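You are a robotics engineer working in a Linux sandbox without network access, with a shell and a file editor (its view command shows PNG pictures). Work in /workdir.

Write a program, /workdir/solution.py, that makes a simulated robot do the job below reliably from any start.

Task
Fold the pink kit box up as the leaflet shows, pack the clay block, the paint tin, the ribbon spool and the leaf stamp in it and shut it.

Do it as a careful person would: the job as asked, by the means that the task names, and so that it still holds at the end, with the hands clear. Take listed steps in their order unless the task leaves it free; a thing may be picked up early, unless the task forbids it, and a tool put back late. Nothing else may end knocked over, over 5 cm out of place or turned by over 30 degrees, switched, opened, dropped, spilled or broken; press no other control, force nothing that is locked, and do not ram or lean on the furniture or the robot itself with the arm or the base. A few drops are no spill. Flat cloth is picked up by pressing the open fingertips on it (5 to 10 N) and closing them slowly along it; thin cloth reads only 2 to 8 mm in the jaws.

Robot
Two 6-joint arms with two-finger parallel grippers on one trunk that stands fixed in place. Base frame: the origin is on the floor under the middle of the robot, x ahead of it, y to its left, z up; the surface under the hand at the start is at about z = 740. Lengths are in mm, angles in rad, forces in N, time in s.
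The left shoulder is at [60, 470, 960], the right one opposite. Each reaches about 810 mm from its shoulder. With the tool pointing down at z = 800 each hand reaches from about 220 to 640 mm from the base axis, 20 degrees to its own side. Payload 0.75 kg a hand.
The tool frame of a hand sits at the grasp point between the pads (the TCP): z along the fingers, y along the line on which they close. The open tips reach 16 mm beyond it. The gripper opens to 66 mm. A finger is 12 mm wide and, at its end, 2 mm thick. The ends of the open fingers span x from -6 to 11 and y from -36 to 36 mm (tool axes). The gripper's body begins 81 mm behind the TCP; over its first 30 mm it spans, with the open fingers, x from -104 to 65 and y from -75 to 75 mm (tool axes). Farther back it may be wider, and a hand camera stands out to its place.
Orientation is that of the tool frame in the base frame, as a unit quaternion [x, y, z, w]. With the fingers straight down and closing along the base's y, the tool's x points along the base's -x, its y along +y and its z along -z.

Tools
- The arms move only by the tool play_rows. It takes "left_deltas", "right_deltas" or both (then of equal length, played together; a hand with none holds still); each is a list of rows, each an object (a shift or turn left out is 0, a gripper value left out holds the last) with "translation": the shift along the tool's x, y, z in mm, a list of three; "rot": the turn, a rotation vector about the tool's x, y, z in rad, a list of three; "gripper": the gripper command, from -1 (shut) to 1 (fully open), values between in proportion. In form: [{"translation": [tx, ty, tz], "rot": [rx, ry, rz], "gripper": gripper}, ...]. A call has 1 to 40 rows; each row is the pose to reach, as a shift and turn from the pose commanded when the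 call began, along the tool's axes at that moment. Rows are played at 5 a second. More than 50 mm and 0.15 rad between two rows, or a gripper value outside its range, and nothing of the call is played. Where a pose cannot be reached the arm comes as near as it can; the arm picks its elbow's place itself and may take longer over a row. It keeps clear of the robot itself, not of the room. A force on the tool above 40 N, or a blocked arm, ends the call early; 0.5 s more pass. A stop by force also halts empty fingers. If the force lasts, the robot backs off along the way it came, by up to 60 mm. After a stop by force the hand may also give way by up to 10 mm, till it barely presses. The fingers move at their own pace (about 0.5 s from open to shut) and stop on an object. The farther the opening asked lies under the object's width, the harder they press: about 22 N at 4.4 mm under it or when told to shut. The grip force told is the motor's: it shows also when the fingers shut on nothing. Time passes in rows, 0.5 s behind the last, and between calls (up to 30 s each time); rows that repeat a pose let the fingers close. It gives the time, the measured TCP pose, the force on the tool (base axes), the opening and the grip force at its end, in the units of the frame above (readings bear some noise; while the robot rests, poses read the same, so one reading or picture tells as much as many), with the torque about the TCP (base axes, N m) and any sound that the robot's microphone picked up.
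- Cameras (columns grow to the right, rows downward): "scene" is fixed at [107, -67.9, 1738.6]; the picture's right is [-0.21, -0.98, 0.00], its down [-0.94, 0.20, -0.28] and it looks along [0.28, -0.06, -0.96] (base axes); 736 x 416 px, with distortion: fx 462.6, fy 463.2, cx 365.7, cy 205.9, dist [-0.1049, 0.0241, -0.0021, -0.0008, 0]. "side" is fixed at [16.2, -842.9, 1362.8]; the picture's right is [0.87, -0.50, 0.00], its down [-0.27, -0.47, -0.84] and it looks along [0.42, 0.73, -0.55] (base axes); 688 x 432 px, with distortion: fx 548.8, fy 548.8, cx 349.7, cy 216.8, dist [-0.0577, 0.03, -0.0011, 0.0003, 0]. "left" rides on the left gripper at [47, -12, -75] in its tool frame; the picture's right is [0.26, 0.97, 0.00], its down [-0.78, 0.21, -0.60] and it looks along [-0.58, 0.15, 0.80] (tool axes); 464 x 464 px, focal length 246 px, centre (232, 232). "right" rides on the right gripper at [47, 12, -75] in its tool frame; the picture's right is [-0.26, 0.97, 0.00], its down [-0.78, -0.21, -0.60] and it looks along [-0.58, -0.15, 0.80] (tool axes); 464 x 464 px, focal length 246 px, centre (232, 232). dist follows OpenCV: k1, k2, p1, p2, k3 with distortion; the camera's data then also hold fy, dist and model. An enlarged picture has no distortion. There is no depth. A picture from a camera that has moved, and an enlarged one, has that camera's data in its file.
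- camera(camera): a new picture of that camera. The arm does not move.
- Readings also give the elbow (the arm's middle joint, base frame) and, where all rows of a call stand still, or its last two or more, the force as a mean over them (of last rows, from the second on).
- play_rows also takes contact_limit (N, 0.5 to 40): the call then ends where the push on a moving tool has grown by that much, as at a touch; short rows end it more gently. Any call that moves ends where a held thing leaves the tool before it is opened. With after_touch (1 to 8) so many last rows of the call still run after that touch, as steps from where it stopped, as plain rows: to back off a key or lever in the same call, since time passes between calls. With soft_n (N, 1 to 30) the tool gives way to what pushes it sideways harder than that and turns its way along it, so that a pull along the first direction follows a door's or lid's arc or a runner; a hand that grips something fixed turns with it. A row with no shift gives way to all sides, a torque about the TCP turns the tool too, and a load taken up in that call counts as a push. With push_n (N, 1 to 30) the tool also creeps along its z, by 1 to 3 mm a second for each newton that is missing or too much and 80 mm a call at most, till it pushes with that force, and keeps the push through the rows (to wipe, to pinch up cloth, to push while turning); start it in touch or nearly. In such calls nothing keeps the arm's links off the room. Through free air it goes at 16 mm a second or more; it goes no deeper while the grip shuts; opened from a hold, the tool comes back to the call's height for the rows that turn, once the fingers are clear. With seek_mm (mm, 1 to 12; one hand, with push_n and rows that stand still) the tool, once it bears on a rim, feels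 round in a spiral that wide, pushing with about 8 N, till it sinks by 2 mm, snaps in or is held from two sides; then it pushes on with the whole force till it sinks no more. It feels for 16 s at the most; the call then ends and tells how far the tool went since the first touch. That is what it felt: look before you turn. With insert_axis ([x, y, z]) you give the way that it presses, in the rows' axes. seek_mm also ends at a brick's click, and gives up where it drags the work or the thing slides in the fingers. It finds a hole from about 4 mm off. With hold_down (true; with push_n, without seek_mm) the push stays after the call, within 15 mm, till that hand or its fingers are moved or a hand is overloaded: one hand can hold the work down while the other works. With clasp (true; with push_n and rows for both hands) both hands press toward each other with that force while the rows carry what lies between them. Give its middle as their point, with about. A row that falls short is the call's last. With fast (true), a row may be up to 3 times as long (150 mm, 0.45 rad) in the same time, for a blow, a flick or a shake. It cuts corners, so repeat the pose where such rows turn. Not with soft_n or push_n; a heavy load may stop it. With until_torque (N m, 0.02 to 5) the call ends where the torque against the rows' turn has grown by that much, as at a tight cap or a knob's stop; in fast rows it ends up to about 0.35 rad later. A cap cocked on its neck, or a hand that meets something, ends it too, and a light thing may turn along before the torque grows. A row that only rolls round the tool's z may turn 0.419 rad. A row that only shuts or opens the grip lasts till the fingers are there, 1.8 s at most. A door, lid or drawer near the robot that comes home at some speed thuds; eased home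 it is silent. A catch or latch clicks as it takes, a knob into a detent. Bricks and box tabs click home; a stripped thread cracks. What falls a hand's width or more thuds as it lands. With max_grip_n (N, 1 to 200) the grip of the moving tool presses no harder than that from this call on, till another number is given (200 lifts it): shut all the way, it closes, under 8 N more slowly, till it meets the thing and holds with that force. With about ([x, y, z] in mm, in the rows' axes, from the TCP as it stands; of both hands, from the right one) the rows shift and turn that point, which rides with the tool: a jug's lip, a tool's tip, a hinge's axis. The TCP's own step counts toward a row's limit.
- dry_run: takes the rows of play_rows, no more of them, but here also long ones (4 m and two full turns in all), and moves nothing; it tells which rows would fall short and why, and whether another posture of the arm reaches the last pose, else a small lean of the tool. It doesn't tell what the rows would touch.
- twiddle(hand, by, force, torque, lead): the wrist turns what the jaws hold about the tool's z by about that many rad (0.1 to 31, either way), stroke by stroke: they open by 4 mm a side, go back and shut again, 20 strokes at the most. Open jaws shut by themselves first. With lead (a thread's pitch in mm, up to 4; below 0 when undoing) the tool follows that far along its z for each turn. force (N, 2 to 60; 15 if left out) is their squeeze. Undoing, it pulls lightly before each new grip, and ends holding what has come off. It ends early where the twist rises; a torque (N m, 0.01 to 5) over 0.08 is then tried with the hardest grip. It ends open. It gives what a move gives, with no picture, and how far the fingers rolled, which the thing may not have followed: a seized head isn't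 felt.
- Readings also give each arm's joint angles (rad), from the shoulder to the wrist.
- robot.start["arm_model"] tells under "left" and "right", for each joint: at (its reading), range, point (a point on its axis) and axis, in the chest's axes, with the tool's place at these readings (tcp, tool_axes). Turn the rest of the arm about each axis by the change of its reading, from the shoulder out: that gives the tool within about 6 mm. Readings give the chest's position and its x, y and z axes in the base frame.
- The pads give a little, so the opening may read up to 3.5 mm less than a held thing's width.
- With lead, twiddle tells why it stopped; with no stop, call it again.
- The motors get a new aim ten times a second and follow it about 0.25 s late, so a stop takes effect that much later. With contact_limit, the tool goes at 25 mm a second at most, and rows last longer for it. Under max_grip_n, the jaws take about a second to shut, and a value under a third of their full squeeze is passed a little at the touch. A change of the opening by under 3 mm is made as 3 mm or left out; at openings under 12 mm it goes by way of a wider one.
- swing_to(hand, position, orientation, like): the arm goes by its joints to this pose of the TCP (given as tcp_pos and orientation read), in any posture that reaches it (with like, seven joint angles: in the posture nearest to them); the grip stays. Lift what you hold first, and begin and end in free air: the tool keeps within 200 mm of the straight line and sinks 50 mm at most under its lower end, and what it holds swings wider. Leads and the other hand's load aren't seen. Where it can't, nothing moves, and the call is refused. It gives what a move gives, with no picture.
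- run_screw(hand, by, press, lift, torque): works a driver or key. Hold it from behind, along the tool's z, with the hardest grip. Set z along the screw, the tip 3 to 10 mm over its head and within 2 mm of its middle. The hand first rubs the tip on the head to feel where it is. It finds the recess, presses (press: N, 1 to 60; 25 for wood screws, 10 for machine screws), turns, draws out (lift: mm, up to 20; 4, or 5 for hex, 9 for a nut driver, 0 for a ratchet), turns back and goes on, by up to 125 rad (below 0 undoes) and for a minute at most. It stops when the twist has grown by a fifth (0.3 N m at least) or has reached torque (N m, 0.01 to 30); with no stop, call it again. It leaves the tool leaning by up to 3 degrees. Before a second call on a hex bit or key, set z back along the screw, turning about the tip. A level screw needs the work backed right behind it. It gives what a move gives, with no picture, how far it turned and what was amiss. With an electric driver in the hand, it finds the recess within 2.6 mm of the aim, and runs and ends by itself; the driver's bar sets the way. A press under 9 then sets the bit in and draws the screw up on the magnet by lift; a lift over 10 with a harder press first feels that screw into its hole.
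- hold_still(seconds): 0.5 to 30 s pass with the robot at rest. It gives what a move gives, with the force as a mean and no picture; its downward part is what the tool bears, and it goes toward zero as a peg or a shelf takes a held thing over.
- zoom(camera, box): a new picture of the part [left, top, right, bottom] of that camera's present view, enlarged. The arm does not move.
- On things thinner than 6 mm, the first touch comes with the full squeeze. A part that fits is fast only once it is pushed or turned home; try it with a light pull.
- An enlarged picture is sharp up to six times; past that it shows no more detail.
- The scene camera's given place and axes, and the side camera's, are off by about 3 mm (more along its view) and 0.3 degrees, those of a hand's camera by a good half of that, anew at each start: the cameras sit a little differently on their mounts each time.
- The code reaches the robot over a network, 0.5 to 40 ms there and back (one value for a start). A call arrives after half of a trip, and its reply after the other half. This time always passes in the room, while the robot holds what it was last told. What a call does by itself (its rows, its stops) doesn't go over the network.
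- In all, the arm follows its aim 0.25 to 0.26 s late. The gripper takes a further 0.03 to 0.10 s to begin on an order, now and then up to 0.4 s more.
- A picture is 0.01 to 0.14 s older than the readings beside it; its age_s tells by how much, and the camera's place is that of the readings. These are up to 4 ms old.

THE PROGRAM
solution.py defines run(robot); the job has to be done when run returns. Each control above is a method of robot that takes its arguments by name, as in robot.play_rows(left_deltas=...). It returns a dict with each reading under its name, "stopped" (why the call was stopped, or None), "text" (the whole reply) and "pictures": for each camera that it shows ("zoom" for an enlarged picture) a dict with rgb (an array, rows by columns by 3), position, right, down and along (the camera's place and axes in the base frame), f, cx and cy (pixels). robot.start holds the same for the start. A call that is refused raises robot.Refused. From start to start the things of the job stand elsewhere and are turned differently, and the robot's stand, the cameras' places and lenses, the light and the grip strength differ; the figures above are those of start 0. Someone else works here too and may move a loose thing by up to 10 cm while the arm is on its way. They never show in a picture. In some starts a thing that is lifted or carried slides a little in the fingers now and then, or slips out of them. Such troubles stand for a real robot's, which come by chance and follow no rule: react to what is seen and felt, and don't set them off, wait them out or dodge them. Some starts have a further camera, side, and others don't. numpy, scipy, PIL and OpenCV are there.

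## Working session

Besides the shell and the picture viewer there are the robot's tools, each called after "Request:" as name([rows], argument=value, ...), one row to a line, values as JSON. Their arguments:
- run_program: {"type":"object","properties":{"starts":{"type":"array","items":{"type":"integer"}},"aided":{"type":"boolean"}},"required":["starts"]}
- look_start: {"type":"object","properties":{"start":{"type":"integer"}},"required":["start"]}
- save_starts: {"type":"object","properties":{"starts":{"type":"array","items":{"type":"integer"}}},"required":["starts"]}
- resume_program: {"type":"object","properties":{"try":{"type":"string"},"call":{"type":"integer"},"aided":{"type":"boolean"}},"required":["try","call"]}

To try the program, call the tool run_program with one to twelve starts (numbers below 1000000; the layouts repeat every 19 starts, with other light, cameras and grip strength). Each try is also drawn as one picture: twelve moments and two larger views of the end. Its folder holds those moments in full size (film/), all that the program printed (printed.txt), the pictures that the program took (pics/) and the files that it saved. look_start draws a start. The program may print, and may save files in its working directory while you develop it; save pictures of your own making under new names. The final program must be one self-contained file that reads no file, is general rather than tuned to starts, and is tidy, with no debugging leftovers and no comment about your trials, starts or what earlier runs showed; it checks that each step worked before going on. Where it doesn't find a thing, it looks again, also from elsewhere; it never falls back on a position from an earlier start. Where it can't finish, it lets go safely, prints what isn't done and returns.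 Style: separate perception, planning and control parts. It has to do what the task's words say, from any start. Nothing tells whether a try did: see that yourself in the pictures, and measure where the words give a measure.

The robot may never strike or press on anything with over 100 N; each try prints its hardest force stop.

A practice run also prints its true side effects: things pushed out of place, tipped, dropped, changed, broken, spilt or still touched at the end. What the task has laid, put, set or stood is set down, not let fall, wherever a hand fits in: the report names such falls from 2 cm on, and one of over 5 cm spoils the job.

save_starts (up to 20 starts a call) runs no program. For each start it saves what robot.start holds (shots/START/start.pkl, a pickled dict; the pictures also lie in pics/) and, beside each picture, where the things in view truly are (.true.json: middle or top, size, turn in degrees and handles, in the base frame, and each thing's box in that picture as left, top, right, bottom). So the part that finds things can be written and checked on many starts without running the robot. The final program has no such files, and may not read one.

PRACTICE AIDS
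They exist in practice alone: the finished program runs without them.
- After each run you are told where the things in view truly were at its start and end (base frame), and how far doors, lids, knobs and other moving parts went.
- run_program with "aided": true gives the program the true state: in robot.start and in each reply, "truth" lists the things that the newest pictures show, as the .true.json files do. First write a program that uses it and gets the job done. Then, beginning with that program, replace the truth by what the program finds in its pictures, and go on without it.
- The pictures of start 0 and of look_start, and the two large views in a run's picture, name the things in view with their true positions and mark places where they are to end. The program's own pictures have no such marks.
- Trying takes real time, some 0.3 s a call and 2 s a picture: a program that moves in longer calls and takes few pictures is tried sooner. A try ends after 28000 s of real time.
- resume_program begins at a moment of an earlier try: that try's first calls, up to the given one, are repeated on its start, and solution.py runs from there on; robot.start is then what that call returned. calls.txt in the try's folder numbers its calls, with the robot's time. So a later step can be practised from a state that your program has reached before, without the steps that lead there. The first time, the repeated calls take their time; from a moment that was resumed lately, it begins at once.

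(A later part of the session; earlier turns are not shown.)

View /workdir/runs/084_start151/film.png

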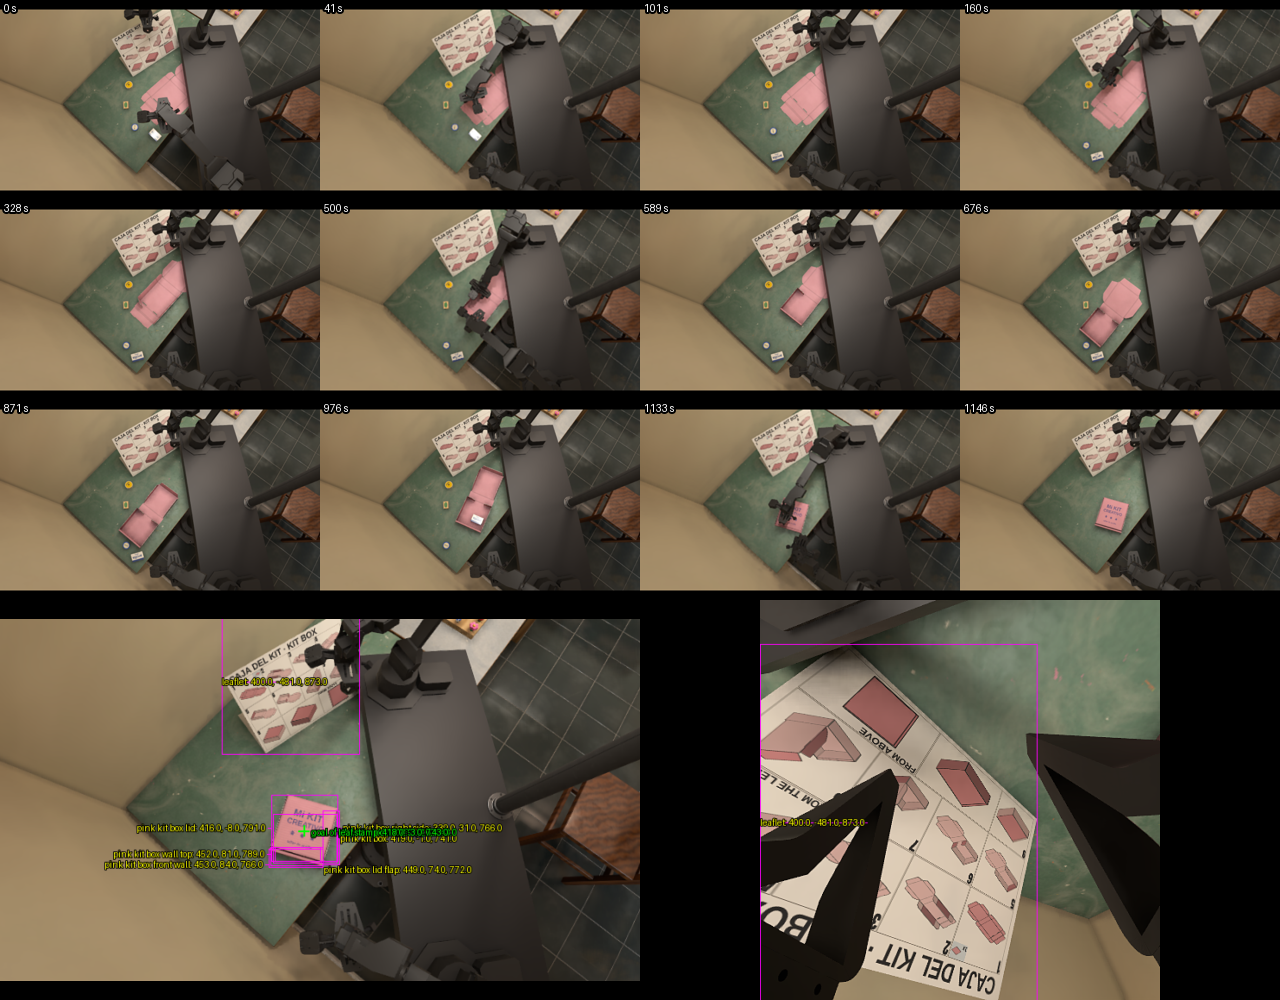

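```bash
cd /workdir && cp -r src old/src_084 && cp solution.py old/solution_084.py
for st in 'wing\+' 'wing-' 'flap'; do echo == $st; for f in runs/079_*/log.txt runs/080_*/log.txt; do awk "/^STAGE $st/{p=1;next} /^STAGE/{p=0} p" $f | grep -A1 -m1 "^shows" | tail -1 | sed -E 's/^#[0-9]+ //; s/ (right|left) n=[0-9]+ tip[^F]*F/ |holder F/2; s/ B\[.*//' | cut -c1-150; done; done
```

```text
== wing\+
left n=19 tip [204.5 271.4] z21.7 miss [ 7.7 -5.9 13.4] gap 10.4 F-0,-13,21 g32 right n=19 tip [181.9 356.8] z2.9 miss [ 5.7 -8.8  0.1] gap 0.0 F-4,-7
left n=19 tip [202. 262.] z7.3 miss [ 3.6  2.3 -0.9] gap 0.0 F-0,-8,11 g16 right n=19 tip [176.7 348.9] z2.9 miss [ 0.3 -5.   0.2] gap 0.0 F-3,-3,24 g
left n=19 tip [201.4 266.7] z8.1 miss [ 4.9  0.4 -0.2] gap 0.0 F-0,-8,14 g26 right n=19 tip [177.1 352.3] z2.8 miss [ 1.7 -5.6  0. ] gap 0.0 F-1,-2,22
left n=19 tip [205.8 265.1] z7.2 miss [ 4.7  2.3 -1.1] gap 0.0 F2,-5,17 g25 right n=19 tip [180.8 353.8] z2.7 miss [ 2.2 -5.6 -0.1] gap 0.0 F-3,-5,24 
left n=19 tip [202.8 261. ] z6.8 miss [ 3.3  1.9 -1.5] gap 0.0 F0,-7,13 g25 right n=19 tip [176.6 350.8] z3.0 miss [ 1.4 -6.8  0.2] gap 0.0 F-6,-5,26 
left n=19 tip [205.9 261.9] z5.9 miss [ 4.3  3.3 -2.4] gap 0.0 F1,-4,13 g17 right n=19 tip [179.7 351. ] z2.7 miss [ 1.8 -5.7 -0.1] gap 0.0 F-2,-4,25 
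left n=19 tip [206.4 255.6] z7.2 miss [ 3.5  2.2 -1.1] gap 0.0 F0,-7,15 g24 right n=19 tip [183. 345.] z2.7 miss [ 2.3 -6.2 -0.1] gap 0.0 F-4,-5,25 g2
left n=19 tip [205.9 268.9] z8.8 miss [ 4.9 -1.6  0.5] gap 0.0 F-2,-12,11 g25 right n=19 tip [182.5 354.9] z3.0 miss [ 2.6 -6.1  0.2] gap 0.0 F-2,-3,2
left n=19 tip [204.8 262.8] z6.8 miss [ 3.5  1.9 -1.5] gap 0.0 F1,-1,11 g21 right n=19 tip [178.8 350.1] z2.7 miss [ 0.2 -5.7 -0.1] gap 0.0 F-5,-4,23 
left n=19 tip [203.5 262. ] z7.4 miss [ 3.5  1.6 -0.9] gap 0.0 F1,-4,12 g23 right n=19 tip [177.6 349.3] z2.7 miss [ 0.9 -5.5 -0.1] gap 0.0 F-3,-4,23 
left n=19 tip [204.8 262.7] z7.0 miss [ 3.2  1.6 -1.3] gap 0.0 F0,-6,10 g23 right n=19 tip [179.  349.1] z2.6 miss [ 1.  -5.8 -0.2] gap 0.0 F-4,-2,23 
left n=19 tip [197.5 306.2] z21.3 miss [ 8.4 -5.6 13. ] gap 9.4 F-1,-11,20 g33 right n=19 tip [173.9 387.9] z3.1 miss [ 3.  -7.3  0.4] gap 0.0 F-4,-3,
left n=19 tip [202.6 265.3] z7.4 miss [ 4.1  1.1 -0.9] gap 0.0 F0,-8,16 g24 right n=19 tip [176.7 352.8] z3.1 miss [ 1.4 -6.   0.4] gap 0.0 F-2,-0,22 
left n=19 tip [202.1 266.6] z7.7 miss [ 5.2  0.4 -0.6] gap 0.0 F-0,-8,15 g16 right n=19 tip [176.5 349.8] z3.1 miss [-0.3 -4.4  0.3] gap 0.0 F-3,-3,24
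left n=19 tip [203.1 262.6] z7.3 miss [ 4.6  1.5 -1. ] gap 0.0 F1,-8,14 g26 right n=19 tip [176.7 348.5] z2.8 miss [ 1.3 -5.3  0.1] gap 0.0 F-1,-2,21 
left n=19 tip [203.1 263.3] z6.9 miss [ 3.7  1.7 -1.4] gap 0.0 F1,-7,14 g26 right n=19 tip [177.7 351.3] z2.8 miss [ 1.3 -5.2  0. ] gap 0.0 F-1,-2,23 
left n=19 tip [208.  298.8] z21.7 miss [ 9.3 -6.1 13.4] gap 10.8 F0,-10,22 g33 right n=19 tip [186.6 381.9] z2.7 miss [ 5.  -9.2 -0.1] gap 0.0 F-5,-7,
left n=19 tip [202.9 259.8] z6.4 miss [ 3.7  3.5 -1.9] gap 0.0 F2,-1,12 g17 right n=19 tip [176.3 349. ] z3.3 miss [ 1.1 -5.3  0.5] gap 0.0 F-3,-2,24 
left n=19 tip [209.6 263.5] z6.8 miss [ 3.5  2.4 -1.4] gap 0.0 F2,-0,11 g18 right n=19 tip [183.5 349.8] z2.9 miss [ 0.3 -4.4  0.1] gap 0.0 F-2,-3,23 
left n=19 tip [192.  271.8] z19.5 miss [ 8.1 -7.  11.3] gap 9.9 F-2,-11,18 g27 right n=19 tip [169.1 353.5] z2.7 miss [ 4.8 -8.1 -0. ] gap 0.0 F-4,-5,
left n=19 tip [208.2 260. ] z6.3 miss [ 3.3  2.8 -2. ] gap 0.0 F1,-3,11 g18 right n=19 tip [182.1 348.8] z3.1 miss [ 0.7 -5.3  0.4] gap 0.0 F-4,-2,23 
== wing-
right n=19 tip [198.4 371.3] z8.8 miss [-12.8   3.9   0.5] gap 0.0 F-9,5,24 g25 left n=19 tip [224.6 295.2] z4.0 miss [-2.9  2.8 -0.7] gap 0.0 F-1,-2,
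right n=19 tip [197.  369.3] z8.8 miss [-10.7   4.3   0.6] gap 0.0 F-5,5,17 g17 left n=19 tip [219.1 291.1] z4.3 miss [-1.6  2.2 -0.4] gap 0.0 F-0,0,2
right n=19 tip [194.5 369.1] z8.9 miss [-12.2   4.7   0.7] gap 0.0 F-11,6,21 g26 left n=19 tip [219.1 290.8] z4.2 miss [-2.2  4.1 -0.4] gap 0.0 F-0,2,
right n=19 tip [198.5 370. ] z9.1 miss [-12.8   4.2   0.8] gap 0.0 F-11,4,20 g25 left n=19 tip [222.3 292.5] z4.3 miss [-2.6  2.4 -0.4] gap 0.0 F0,-1,
right n=19 tip [196.6 365.5] z9.3 miss [-13.1   5.5   1. ] gap 0.0 F-7,7,22 g25 left n=19 tip [222.5 290.4] z4.3 miss [-0.9  3.1 -0.4] gap 0.0 F-1,-1,
right n=19 tip [197.6 367.6] z8.7 miss [-12.2   4.5   0.4] gap 0.0 F-9,5,22 g16 left n=19 tip [223.1 290.8] z3.6 miss [-1.   3.4 -1.2] gap 0.0 F-1,-3,
right n=19 tip [203.  360.8] z8.9 miss [-12.    5.4   0.6] gap 0.0 F-9,5,24 g25 left n=19 tip [225.7 284.1] z4.2 miss [-1.6  3.3 -0.5] gap 0.0 F1,0,19
right n=19 tip [200.5 369.5] z9.2 miss [-12.8   6.    0.9] gap 0.0 F-6,5,19 g25 left n=19 tip [226.8 293.8] z4.8 miss [-0.5  4.   0.2] gap 0.0 F0,-3,2
right n=19 tip [197.2 369.3] z8.8 miss [-12.3   2.5   0.4] gap 0.0 F-10,5,19 g21 left n=19 tip [224.4 291.7] z3.9 miss [-0.8  3.5 -0.9] gap 0.0 F1,3,2
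right n=19 tip [196.3 367.8] z9.2 miss [-12.3   5.4   0.9] gap 0.0 F-9,4,20 g23 left n=19 tip [219.9 291.2] z4.3 miss [-2.7  2.5 -0.4] gap 0.0 F0,-1,2
right n=19 tip [195.1 367.1] z8.9 miss [-13.8   2.2   0.7] gap 0.0 F-12,4,22 g24 left n=19 tip [223.8 290.4] z4.5 miss [-2.8  3.7 -0.2] gap 0.0 F-1,4,
right n=19 tip [195.6 407.5] z8.3 miss [-7.7  5.2  0. ] gap 0.0 F-7,5,16 g26 left n=19 tip [216.4 329. ] z4.4 miss [-1.5  2.4 -0.3] gap 0.0 F-1,-2,23 
right n=19 tip [194.6 368. ] z9.0 miss [-13.3   4.6   0.7] gap 0.0 F-9,5,22 g26 left n=19 tip [220.2 293.7] z4.3 miss [-1.8  2.4 -0.4] gap 0.0 F-0,0,1
right n=19 tip [195.4 369.8] z8.7 miss [-12.2   4.9   0.4] gap 0.0 F-10,6,22 g16 left n=19 tip [219.4 291.8] z4.1 miss [-2.7  3.3 -0.6] gap 0.0 F-2,3,
right n=19 tip [195.6 365.6] z9.1 miss [-12.6   4.9   0.8] gap 0.0 F-7,4,18 g24 left n=19 tip [221.4 291.2] z4.2 miss [-0.9  2.6 -0.5] gap 0.0 F-0,-2,
right n=19 tip [195.2 367.6] z8.9 miss [-13.    4.5   0.6] gap 0.0 F-12,5,23 g26 left n=19 tip [221.6 291.9] z4.0 miss [-1.4  3.3 -0.7] gap 0.0 F-0,2,
right n=19 tip [206.1 395.9] z8.8 miss [-11.4   5.8   0.5] gap 0.0 F-13,6,20 g24 left n=19 tip [226.9 320.6] z4.8 miss [-2.3  2.3  0.2] gap 0.0 F0,4,1
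right n=19 tip [196.4 365.8] z9.0 miss [-12.6   4.6   0.7] gap 0.0 F-14,5,22 g16 left n=19 tip [220.9 289.7] z4.0 miss [-1.9  2.5 -0.7] gap 0.0 F-1,-4
right n=19 tip [200.8 368.7] z8.6 miss [-12.1   3.9   0.3] gap 0.0 F-10,5,21 g20 left n=19 tip [226.2 292.3] z4.0 miss [-2.3  2.1 -0.7] gap 0.0 F-1,-3
right n=19 tip [184.9 369.5] z9.1 miss [-13.3   3.5   0.8] gap 0.0 F-8,3,23 g21 left n=19 tip [211. 293.] z4.4 miss [-3.6  1.5 -0.3] gap 0.0 F1,-2,22 
right n=19 tip [202.8 367.4] z8.6 miss [-10.2   4.1   0.4] gap 0.0 F-8,4,20 g18 left n=19 tip [225.4 289.8] z3.7 miss [-3.   2.7 -1.1] gap 0.0 F1,-2,2
== flap
right n=16 tip [132.9 360.6] z21.2 miss [6.  4.1 3.7] gap 11.3 F6,-1,7 g2 left n=16 tip [203.4 306.4] z2.7 miss [ 1.4  4.7 -0.1] gap 0.0 F5,2,25 g25
right n=16 tip [127.  355.7] z21.4 miss [4.7 4.4 3.8] gap 11.2 F6,-0,7 g2 left n=16 tip [196.  300.4] z2.9 miss [0.4 3.7 0.1] gap 0.0 F5,1,25 g16
right n=16 tip [127.6 356.1] z20.6 miss [5.5 4.3 3.1] gap 10.9 F5,1,8 g1 left n=16 tip [198.3 300.3] z3.1 miss [1.8 5.7 0.3] gap 0.0 F6,-2,23 g25
right n=16 tip [131.9 358.7] z20.5 miss [5.  4.3 2.9] gap 11.2 F7,1,7 g2 left n=16 tip [200.6 302.2] z3.0 miss [-0.4  4.8  0.2] gap 0.0 F6,8,22 g25
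right n=16 tip [130.2 354.2] z20.7 miss [6.  4.  3.2] gap 11.2 F6,-1,7 g2 left n=16 tip [200.1 298.7] z2.7 miss [ 0.9  4.8 -0.2] gap 0.0 F4,-0,25 g24
right n=16 tip [130.5 355.9] z20.5 miss [5.5 3.4 2.9] gap 11.5 F5,1,7 g2 left n=16 tip [201.  300.8] z2.0 miss [ 2.4  5.  -0.9] gap 0.0 F6,2,21 g16
right n=16 tip [135.4 351.3] z21.1 miss [4.8 4.7 3.6] gap 10.6 F6,0,8 g2 left n=16 tip [204.2 296.4] z3.1 miss [2.3 4.3 0.2] gap 0.0 F4,1,22 g26
right n=16 tip [133.3 358.6] z20.9 miss [6.9 4.9 3.3] gap 10.9 F7,1,8 g2 left n=16 tip [201.6 303.6] z3.7 miss [0.3 3.4 1. ] gap 0.0 F4,1,23 g25
right n=16 tip [129.5 357.6] z21.1 miss [4.9 2.8 3.6] gap 10.9 F4,-1,7 g1 left n=16 tip [201.6 302.3] z2.6 miss [ 1.8  4.5 -0.3] gap 0.0 F5,3,21 g19
right n=16 tip [129. 355.] z19.9 miss [5.  4.8 2.3] gap 10.9 F6,-1,8 g1 left n=16 tip [199.7 299.9] z2.6 miss [ 1.2  6.  -0.2] gap 0.0 F6,6,28 g21
right n=16 tip [130.7 352.7] z19.5 miss [4.6 3.5 2. ] gap 11.0 F5,1,8 g1 left n=16 tip [202.2 299. ] z2.8 miss [1.  4.8 0. ] gap 0.0 F6,3,22 g24
right n=16 tip [124.8 393.9] z20.8 miss [4.9 4.5 3.3] gap 10.8 F6,0,7 g2 left n=16 tip [213.9 338.6] z3.4 miss [0.7 4.3 0.6] gap 0.0 F4,-2,20 g25
right n=16 tip [129.2 357.9] z20.8 miss [5.8 4.3 3.3] gap 10.9 F8,0,7 g2 left n=16 tip [198.5 303.2] z2.8 miss [1.7 4.6 0.1] gap 0.0 F6,0,24 g26
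right n=16 tip [126.1 355. ] z20.8 miss [4.7 3.8 3.3] gap 11.5 F5,1,7 g1 left n=16 tip [218.8 300.5] z3.6 miss [2.1 5.  0.9] gap 0.0 F6,2,20 g17
right n=16 tip [129.7 352.6] z21.5 miss [5.9 4.8 3.9] gap 10.7 F6,0,8 g2 left n=16 tip [201.7 298.2] z2.8 miss [ 2.9  6.5 -0. ] gap 0.0 F7,-0,25 g26
right n=16 tip [129.2 355.5] z20.0 miss [5.1 4.5 2.5] gap 11.2 F5,1,6 g1 left n=16 tip [200.4 302.1] z2.6 miss [ 2.5  5.1 -0.2] gap 0.0 F4,2,22 g26
right n=16 tip [136.  389.2] z21.4 miss [5.4 3.8 3.8] gap 11.1 F4,0,9 g2 left n=16 tip [225.1 329.7] z3.3 miss [0.3 5.9 0.6] gap 0.0 F4,-3,23 g24
right n=16 tip [129.6 352.8] z20.0 miss [5.2 4.5 2.5] gap 11.5 F5,-1,7 g1 left n=16 tip [199.1 298.3] z2.1 miss [ 1.5  5.  -0.7] gap 0.0 F6,2,26 g17
right n=16 tip [134.4 353.6] z21.3 miss [5.6 4.9 3.8] gap 10.8 F6,0,8 g2 left n=16 tip [206.2 300.4] z2.7 miss [ 2.3  5.6 -0.1] gap 0.0 F6,0,23 g21
right n=16 tip [120.2 355.3] z20.7 miss [5.7 4.9 3.1] gap 10.9 F5,-0,7 g1 left n=16 tip [194.6 323.9] z3.1 miss [4.7 5.6 0.3] gap 0.0 F6,-0,21 g21
right n=16 tip [134.  353.3] z20.2 miss [4.5 4.2 2.7] gap 11.5 F5,1,7 g2 left n=16 tip [205.  298.7] z2.0 miss [ 1.4  5.7 -0.9] gap 0.0 F7,6,22 g20
```

```bash
cd /workdir && wc -l solution.py src/*.py && cmp solution.py old/solution_084.py && echo same && cat tmp/build.sh && ls runs | tail -5
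```

```text
  2412 solution.py
   323 src/1_geometry.py
   195 src/2_vision.py
   372 src/3_belief.py
   250 src/4_control.py
   825 src/5_planning.py
   447 src/6_job.py
  4824 total
same
#!/bin/bash
cd /workdir; cat src/[1-6]*.py > solution.py
python3 - <<'P'
import ast,re,collections
s=open('/workdir/solution.py').read(); t=ast.parse(s)
words=collections.Counter(re.findall(r'\w+',re.sub(r'#.*|""".*?"""','',s)))
defs=[n.name for n in ast.walk(t) if isinstance(n,(ast.FunctionDef,ast.ClassDef))]+[x.id for n in ast.walk(t) if isinstance(n,ast.Assign) for g in n.targets for x in ast.walk(g) if isinstance(x,ast.Name)]+[a.asname or a.name for n in ast.walk(t) if isinstance(n,(ast.Import,ast.ImportFrom)) for a in n.names]
print('unused',sorted({d for d in defs if words[d]<2}))
for f in ast.walk(t):
    if isinstance(f,ast.FunctionDef):
        used={x.id for x in ast.walk(f) if isinstance(x,ast.Name) and isinstance(x.ctx,ast.Load)}
        un=[a.arg for a in f.args.args if a.arg not in used]+[x.id for x in ast.walk(f) if isinstance(x,ast.Name) and isinstance(x.ctx,ast.Store) and x.id not in used]
        un=[u for u in un if u not in('_','self')]
        if un: print(f.name,un)
L=s.split('\n'); print(len(L),'lines; over 120:',sum(len(l)>120 for l in L),'max',max(map(len,L)))
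P
084_start150
084_start151
084_start152
084_start153
084_start154
```

```bash
cd /workdir && cat src/6*.py
```

```text
# ========================================================================= the job

ATTEMPTS = 4
MOST_LAG, LID_LAG = 6, 9  # how far a hand may stay above its way while nothing is stuck: as a rule, and on the lid
ROLLED_WALL = 14  # the opening reads no more than this on the rolled front wall
GAP_SLACK = 6  # how far the opening may read from the width of a thing that is held
ROLLED = TRAY | {"top": 79, "inner": 100}
UNROLLED = [WALLS_UP | {"front": 49, "top": 50, "inner": 52}, WALLS_UP | {"front": 44, "top": 20, "inner": 8}]

# act() does a step once. outcomes are the folds that it may leave, the wanted ones first, and
# done() tells whether it is finished. The folds in `settles` are then known without looking.
Step = namedtuple("Step", "task act outcomes done attempts settles", defaults=(ATTEMPTS, {}))


class Job:
    def __init__(self, robot):
        self.scene = Scene()
        self.rig = Rig(robot, self.scene.belief)
        self.arms = self.rig.arms
        self.taken = set()                         # the things that were taken and not yet set down
        self.tried = {name: [] for name in KINDS}  # the hands and grips that failed to get each thing to its place
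        self.pressed = False                       # whether the shut lid has been held down till its creases set

    @property
    def box(self):
        return self.scene.box

    def steps(self):
        """The leaflet's steps, with the packing before the last."""
        def fold(task, place, work, name, angles, least, **more):
            return Step(task, partial(self.fold, place, work), [{name: angle} for angle in angles],
                        lambda: self.box.angles[name] > least, **more)

        def ear(task, place, work, name, *angles):
            return fold(task, place, work, name, angles, angles[0] - 32, settles={name: angles[0]})

        return [
            fold("raising the right-hand wall", SIDES_PLACE, side_work("-"), "side-", (78, 8, 40), 60),
            fold("raising the left-hand wall", SIDES_PLACE, side_work("+"), "side+", (78, 8, 40), 60),
            ear("folding the right-hand front ear", SIDES_PLACE, front_ear_work("-"), "front ear-", 68),
            ear("folding the left-hand front ear", SIDES_PLACE, front_ear_work("+"), "front ear+", 68),
            fold("raising the front wall", FRONT_PLACE, front_work(), "front", (44, 8), 30),
            Step("rolling the front wall over", self.lock_front, [ROLLED] + UNROLLED, self.tray_locked, 4, TRAY),
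            ear("folding the right-hand back ear", FRONT_PLACE, back_ear_work("-"), "back ear-", 92, 30),
            ear("folding the left-hand back ear", BACK_PLACE, back_ear_work("+"), "back ear+", 92, 30),
            Step("raising the back wall", partial(self.fold, BACK_PLACE, back_wall_work()),
                 [{"back": BACK_REST, "lid": 0}, {"back": 10, "lid": 0}], lambda: self.lid_slope() > 15, 6),
            Step("laying the lid back", partial(self.fold, BACK_PLACE, flatten_work()),
                 [{"back": 0, "lid": 0}], lambda: self.lid_slope() < 5, settles={"back": 0, "lid": 0}),
            fold("folding the left-hand wing", BACK_PLACE, wing_work("+"), "wing+", (88, 8, 50), 83),
            fold("folding the right-hand wing", BACK_PLACE, wing_work("-"), "wing-", (88, 8, 50), 83),
            fold("folding the flap", BACK_PLACE, flap_work(), "flap", (76, 8, 45), 68),
            Step("lifting the lid", partial(self.fold, PACK_PLACE, lift_work()),
                 [{"back": LIFTED_REST, "lid": -2}], lambda: self.lid_slope() > 8),
            Step("packing the things", self.pack_next, [], lambda: not self.unpacked(), 14),
            Step("shutting the lid", self.shut_lid,
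                 [{"back": back, "lid": lid} for back, lid in ((88, 92), (85, 68), (80, 45), (45, 30), (BACK_REST, 0))],
                 lambda: self.lid_slope() > 166),
            Step("pressing the lid down", self.press_lid, [{"back": 88, "lid": 92}],
                 lambda: self.pressed and self.lid_slope() > 175),
        ]

    def begin(self):
        for hand in HANDS:
            self.rig.regain_track(hand)
        self.survey()
        self.calibrate()

    def carry_out(self, step):
        """Do a step, look whether it worked, and do it again if not."""
        for _ in range(step.attempts):
            if step.done():
                break
            unchanged = [{name: self.box.angles[name] for name in folds} for folds in step.outcomes[:1]]
            guesses = step.outcomes + unchanged
            try:
                step.act()
            except Trouble as trouble:
                print(f"{step.task}: {trouble}")
                guesses = unchanged + step.outcomes
                self.let_go()
            self.review(guesses)
        if not step.done():
            raise Trouble(f"{step.task} did not work")
        self.scene.belief.know(step.settles)

    # ---- looking

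    def survey(self, guesses=()):
        """With the hands out of the way, look at the whole table."""
        self.go_home(*HANDS)
        for _ in range(3):
            self.scene.belief.loosen("box", [3, 3, 1.5])
            if self.scene.take_in(self.rig.shoot("scene"), [{}, *guesses]):
                return
        raise Trouble("the box is not to be seen")

    def review(self, guesses):
        """See which of the guesses about the folds is right: first from close by, then from above."""
        near = [hand for hand in HANDS if not self.at_home(hand)]
        if near:
            self.scene.belief.loosen("box", [4, 4, 2])
            for name in self.standing_free():
                self.scene.belief.loosen(name, 5)
            self.scene.belief.choose([self.rig.shoot(hand) for hand in near], guesses or [{}])
        self.survey(guesses)

    def standing_free(self):
        """The creases that are bent and held by nothing else, so that handling the box may change them."""
        locked = list(TRAY) if self.tray_locked() else []
        return [name for name, angle in self.box.angles.items()
                if angle > 25 and name not in locked and "ear" not in name]

    def sight(self, *cameras):
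        """Take a close look at the box, which has to lie where it was seen. In doubt the next camera looks."""
        if not any(self.scene.confirms(self.rig.shoot(camera)) for camera in cameras):
            raise Trouble(f"the {cameras[0]} camera does not show the box where it lay")

    def look_from(self, strokes):
        """The corrected shot from the best of these vantages, or None if none is free."""
        for plan in feasible(self.arms, strokes, None, self.room())[:1]:
            self.approach(plan.stroke)
            shot = self.rig.shoot(plan.stroke.hand)
            self.scene.belief.observe(shot)
            return self.scene.belief.corrected(shot)
        return None

    def calibrate(self):
        """Each hand looks at the blank from several sides, which shows the faults of its readings."""
        for hand in HANDS:
            points = [self.box.at(*spot) for spot in ((130, 0), (60, 60), (60, -60), (0, -90))]
            for facing in (-100, -35, 35, 100):
                self.look_from(vantages(hand, points, facing))
            self.survey()

    def search(self, names):
        """The hands look over the table, part by part, till these things are found."""
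        for hand, along, across in (("right", 280, 480), ("left", 480, 240), ("right", 100, 500),
                                    ("left", 450, 390), ("left", 300, 260), ("right", 0, 420)):
            if all(name in self.scene.things for name in names):
                return
            point = on_table(along, across)
            view = self.look_from([stroke for facing in range(-135, 136, 45)
                                   for stroke in vantages(hand, [point], facing)])
            if view:
                self.scene.note_things(view, point, 130)
            self.survey()
        if any(name not in self.scene.things for name in names):
            raise Trouble("the " + " or the ".join(names) + " is not to be found")

    # ---- moving the hands

    def room(self, without=None):
        return Room(np.vstack([self.scene.obstacles(without), standing(self.box.cloud())]))

    def travel(self, hand, goal, load=None):
        arm, other, room = self.arms[hand], self.arms[OTHER[hand]], self.room(without=load)
        if not arm.tracked:
            self.rig.regain_track(hand)
        target = arm.spheres([Row(arm.joints(goal.tip, goal.R), goal.gap, NO_FORCE)])
        rows = apart(target, other.spheres([other.aim])) > 0 and route(arm, goal, room, other, bool(load))
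        if not rows and goal is not HOME[hand]:
            self.go_home(other.hand)
            rows = route(arm, goal, room, other, bool(load))
        if not rows:
            raise NoRoom(f"the {hand} hand finds no free way")
        self.rig.play({hand: rows})

    def at_home(self, hand):
        return np.linalg.norm(self.arms[hand].goal.tip - HOME[hand].tip) < 25

    def go_home(self, *hands):
        """If one hand is in the other's way, it goes first."""
        for hand in hands[:-1]:
            with contextlib.suppress(NoRoom):
                self.go_home(hand)
        for hand in reversed(hands):
            if not self.at_home(hand):
                self.travel(hand, HOME[hand])

    def approach(self, *strokes):
        """Bring each hand to the start of its stroke."""
        goals = {stroke.hand: stroke.ways(self.box)[0] for stroke in strokes}
        for _ in range(2):
            for hand, goal in goals.items():
                now = self.arms[hand].goal
                if np.linalg.norm(now.tip - goal.tip) > 1 or np.abs(now.R - goal.R).max() > 0.02:
                    self.travel(hand, goal)

    def press_down(self, paths):
        """Hands come down on the flat card, which shows how high they truly are."""
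        self.rig.move(paths)
        for hand, (*_, down) in paths.items():
            arm = self.arms[hand]
            if abs(arm.tip[2] - down.tip[2]) < MOST_LAG + 2:
                self.scene.belief.touch(hand, arm.q, arm.tip[2] - down.tip[2])

    def let_go(self):
        """Both hands open a little and rise, the one that holds the work down last."""
        for arm in sorted(self.arms.values(), key=lambda arm: -arm.aim.push[2]):
            if not self.at_home(arm.hand):
                with contextlib.suppress(Trouble):
                    self.rig.lift_off(arm.hand, gap=np.clip(arm.gap + 12, 28, OPEN))

    # ---- moving the things

    def transfer(self, name, targets):
        """Take a thing and set it down on one of the targets, or on the way to one."""
        others, tried = self.scene.obstacles(name), self.tried[name]
        take, grip, target = plan_transfer(self.arms, self.scene.things[name], targets, self.box, others, tried)
        tried.append((take.hand, grip))
        thing, box = self.pick_up(name, take, grip), self.box
        try:
            self.travel(take.hand, putting_ways(target, grip)[0], load=name)
            if target.foot[2] > TABLE_Z:
                self.sight(take.hand, "scene")
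                target = target._replace(foot=self.box.at(*box.local(target.foot)))
            tried.clear()
        except Slipped:
            raise
        except Trouble as trouble:
            print(f"putting the {name} back: {trouble}")
            target = thing
            self.travel(take.hand, putting_ways(target, grip)[0], load=name)
        self.rig.move({take.hand: putting_ways(target, grip)})
        self.rig.move({take.hand: leaving_ways(target, grip)}, max_grip_n=200)
        self.scene.note(target)
        self.taken.discard(name)

    def pick_up(self, name, take, grip):
        """Gives the thing as it lay."""
        hand, arm, thing = take.hand, self.arms[take.hand], self.scene.things[name]
        self.travel(hand, take.ways(thing)[0])
        seen, likeness = find_again(self.scene.belief.corrected(self.rig.shoot(hand)), thing, 25)
        twist = 0 if thing.kind.round else (seen.yaw - thing.yaw + 90) % 180 - 90
        if likeness < FAINT or abs(twist) > 12 or np.linalg.norm(seen.foot - thing.foot) > 18:
            raise Trouble(f"the {name} is not where it was seen")
        thing = seen._replace(yaw=thing.yaw + twist)
        self.scene.note(thing)
        *_, down = ways = take.ways(thing)
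        self.rig.stroke(hand, ways)
        if arm.tip[2] - down.tip[2] > MOST_LAG:
            raise Trouble(f"the fingers do not go down round the {name}")
        self.taken.add(name)
        self.rig.play({hand: [arm.aim._replace(gap=0)] * 4}, max_grip_n=thing.kind.grip)
        self.check_grip(hand, thing, grip)
        self.rig.move({hand: [down._replace(tip=down.tip + 30 * UP, gap=0, step=15)]})
        self.check_grip(hand, thing, grip)
        return thing

    def check_grip(self, hand, thing, grip):
        if abs(self.arms[hand].gap - grip_width(thing, grip)) > GAP_SLACK:
            raise Trouble(f"the {thing.name} is not in the grip")

    def unpacked(self):
        """The things that are not in the tray, or fell into it and have yet to be set down properly."""
        return [name for name in KINDS if name not in self.scene.packed or name in self.taken]

    def pack_next(self):
        name = self.unpacked()[0]
        self.search([name])
        goal = around(PACK_PLACE.box(self.scene.edge), self.box)[0]
        if not lies_at(self.box, goal, 20, 8):
            self.bring(PACK_PLACE, goal)
        try:
            self.transfer(name, packing_spots(self.scene.things[name], self.box, self.scene.obstacles(name)))
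        except NoRoom:
            if name not in self.scene.packed:
                raise
            print(f"The {name} stays where it fell in the tray, as no hand fits in there.")
            self.taken.discard(name)

    def clear_the_way(self, place, goal):
        """Set aside the things that lie where the box is going to be moved or folded, as far as a hand can."""
        self.search(list(KINDS))
        left_alone = []
        for _ in range(12):
            swept = swept_by(self.box, goal, place, self.scene.edge)
            things = [thing for name, thing in self.scene.loose.items()
                      if name not in left_alone and in_the_way(thing, self.box, swept)]
            if not things:
                return
            thing = min(things, key=lambda thing: thing.foot @ ACROSS)
            try:
                self.transfer(thing.name, parking_spots(thing, swept, self.scene.obstacles(thing.name)))
            except Trouble as trouble:
                print(f"setting the {thing.name} aside: {trouble}")
                if isinstance(trouble, NoRoom):
                    left_alone.append(thing.name)
                self.let_go()
            self.survey()
        raise Trouble("the things would not be got out of the way")

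    # ---- moving the box

    def bring(self, place, goal):
        for _ in range(4):
            self.clear_the_way(place, goal)
            if self.tray_locked():
                self.tow(goal)
            else:
                self.slide(goal)
            self.survey()
            if lies_at(self.box, goal, 10, 4):
                return
        raise Trouble("the box would not be moved into place")

    def slide(self, goal):
        """Both hands press on the flat card and slide it."""
        strokes = plan_slide(self.arms, self.box, goal, self.room())
        self.approach(*strokes)
        self.sight("left")
        paths = {stroke.hand: stroke.ways(self.box) for stroke in strokes}
        self.press_down({hand: ways[:3] for hand, ways in paths.items()})
        self.scene.belief.expect(goal, 20)
        self.rig.move(dragged({hand: ways[2:] for hand, ways in paths.items()}))
        self.rig.lift_off(*HANDS)

    def tow(self, goal):
        """One hand takes the tray by its front wall and draws it along."""
        strokes = [towing(stroke, goal) for stroke in variants(wall_grip_ways, (20, 0, 40, -20, 55, -40))]
        stroke = best(feasible(self.arms, strokes, self.box, Room(self.scene.obstacles())))
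        self.approach(stroke)
        self.sight(stroke.hand)
        ways = [way._replace(step=min(way.step, 20)) for way in stroke.ways(self.box)]
        self.scene.belief.expect(goal, 8)
        self.rig.move({stroke.hand: ways})
        self.rig.lift_off(stroke.hand, gap=34)

    # ---- folding

    def get_ready(self, place, work):
        """Bring the box to where there is room for some work, and the hands over it. Gives their strokes."""
        pair, goals = None, around(place.box(self.scene.edge), self.box)
        if lies_at(self.box, goals[0], 22, 8):
            self.clear_the_way(place, self.box)
            with contextlib.suppress(NoRoom):
                pair = pair_up(self.arms, work, self.box, self.scene.obstacles())
        if not pair:
            self.bring(place, plan_place(self.arms, work, goals, self.scene.fixtures()))
            pair = pair_up(self.arms, work, self.box, self.scene.obstacles())
        self.approach(*reversed(pair))
        self.sight(pair[0].hand)
        return pair

    def fold(self, place, work):
        """One hand holds the card down while the other makes its stroke."""
        stroke, hold = self.get_ready(place, work)
        self.press_down({hold.hand: hold.ways(self.box)})
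        self.rig.stroke(stroke.hand, stroke.ways(self.box), hold.hand, self.scene.shows)
        self.rig.lift_off(hold.hand)

    def tray_locked(self):
        return self.rig.clicks > 0

    def lock_front(self):
        """Roll the front wall over the ears; once it is rolled, press its tabs home."""
        if min(self.box.angles[name] for name in ("front", "side+", "side-")) > 78:
            self.seat_tabs()
            return
        roll, prop = self.get_ready(FRONT_PLACE, roll_work())
        self.sight(prop.hand)
        ways, propping = roll.ways(self.box), prop.ways(self.box)
        for prop_part, roll_part in (("down", "raise"), ("in", "catch"), ("out", "roll")):
            self.rig.move({prop.hand: part_of(propping, prop_part)})
            self.rig.stroke(roll.hand, part_of(ways, roll_part), prop.hand)
        for _ in range(3):
            if self.arms[roll.hand].gap > ROLLED_WALL:
                self.rig.stroke(roll.hand, part_of(ways, "squeeze"), prop.hand)
        self.rig.stroke(roll.hand, part_of(ways, "release"), prop.hand)
        self.rig.lift_off(roll.hand, gap=30)
        self.rig.lift_off(prop.hand, gap=54)
        if self.tray_locked():
            self.seat_tabs()

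    def seat_tabs(self):
        """Pinch the rolled wall's foot till both tabs have clicked, and press it down from the top."""
        self.scene.belief.know(ROLLED)
        self.survey()
        for u, alongs in ((87, (30, 0, -30)), (85, (-40, -20, 0)), (89, (40, 20, 0))):
            if self.rig.clicks < 2:
                self.work_alone(variants(pinch_ways, alongs), self.box.cloud())
            self.work_alone(variants(seat_ways, alongs, (0, 12, -12, 24, -24), u=u), self.box.cloud())
            if self.rig.clicks > 1:
                return

    def work_alone(self, strokes, card):
        """One hand makes the best of these strokes."""
        stroke = best(feasible(self.arms, strokes, self.box, Room(self.scene.obstacles(), card)))
        self.approach(stroke)
        self.sight(stroke.hand)
        self.rig.stroke(stroke.hand, stroke.ways(self.box))

    def lid_slope(self):
        return self.box.angles["back"] + self.box.angles["lid"]

    def shut_lid(self):
        """One hand pushes the lid over, while the other holds the tray and guides the flap into it."""
        push, guide = self.get_ready(PACK_PLACE, shut_work())
        self.sight(guide.hand)
        pushing, guiding = push.ways(self.box), guide.ways(self.box)
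        self.rig.stroke(guide.hand, part_of(guiding, "down", "out"))
        self.rig.stroke(push.hand, part_of(pushing, "over"))
        for _ in range(3):
            if self.lid_follows(push.hand, part_of(pushing, "near")):
                self.rig.stroke(guide.hand, part_of(guiding, "scoop"))
                if self.lid_follows(push.hand, part_of(pushing, "in")):
                    self.rig.stroke(guide.hand, part_of(guiding, "away"))
                    self.rig.stroke(push.hand, part_of(pushing, "press"))
                    self.pressed = True
                    return
            self.rig.stroke(push.hand, part_of(pushing, "near")[:1])
            self.rig.stroke(guide.hand, part_of(guiding, "out"))
        self.rig.lift_off(push.hand)
        self.rig.stroke(guide.hand, part_of(guiding, "away"))
        raise Trouble("the lid does not go down")

    def lid_follows(self, hand, ways):
        """Push the lid down way by way, but stop where it is stuck."""
        for way in ways:
            self.rig.stroke(hand, [way])
            if self.arms[hand].tip[2] - way.tip[2] > LID_LAG:
                return False
        return True

    def press_lid(self):
        stroke = best(feasible(self.arms, lid_pushes(pressing_ways), self.box, Room(self.scene.obstacles())))
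        self.approach(stroke)
        self.rig.stroke(stroke.hand, stroke.ways(self.box))
        self.pressed = True


def run(robot):
    job = Job(robot)
    steps_left = job.steps()
    try:
        job.begin()
        while steps_left:
            job.carry_out(steps_left[0])
            del steps_left[0]
        print("The box is folded, packed and shut.")
    except Trouble as trouble:
        print(f"Stopped: {trouble}. Not done: {', '.join(step.task for step in steps_left)}.")
        job.let_go()
        with contextlib.suppress(Trouble):
            job.go_home(*HANDS)
```

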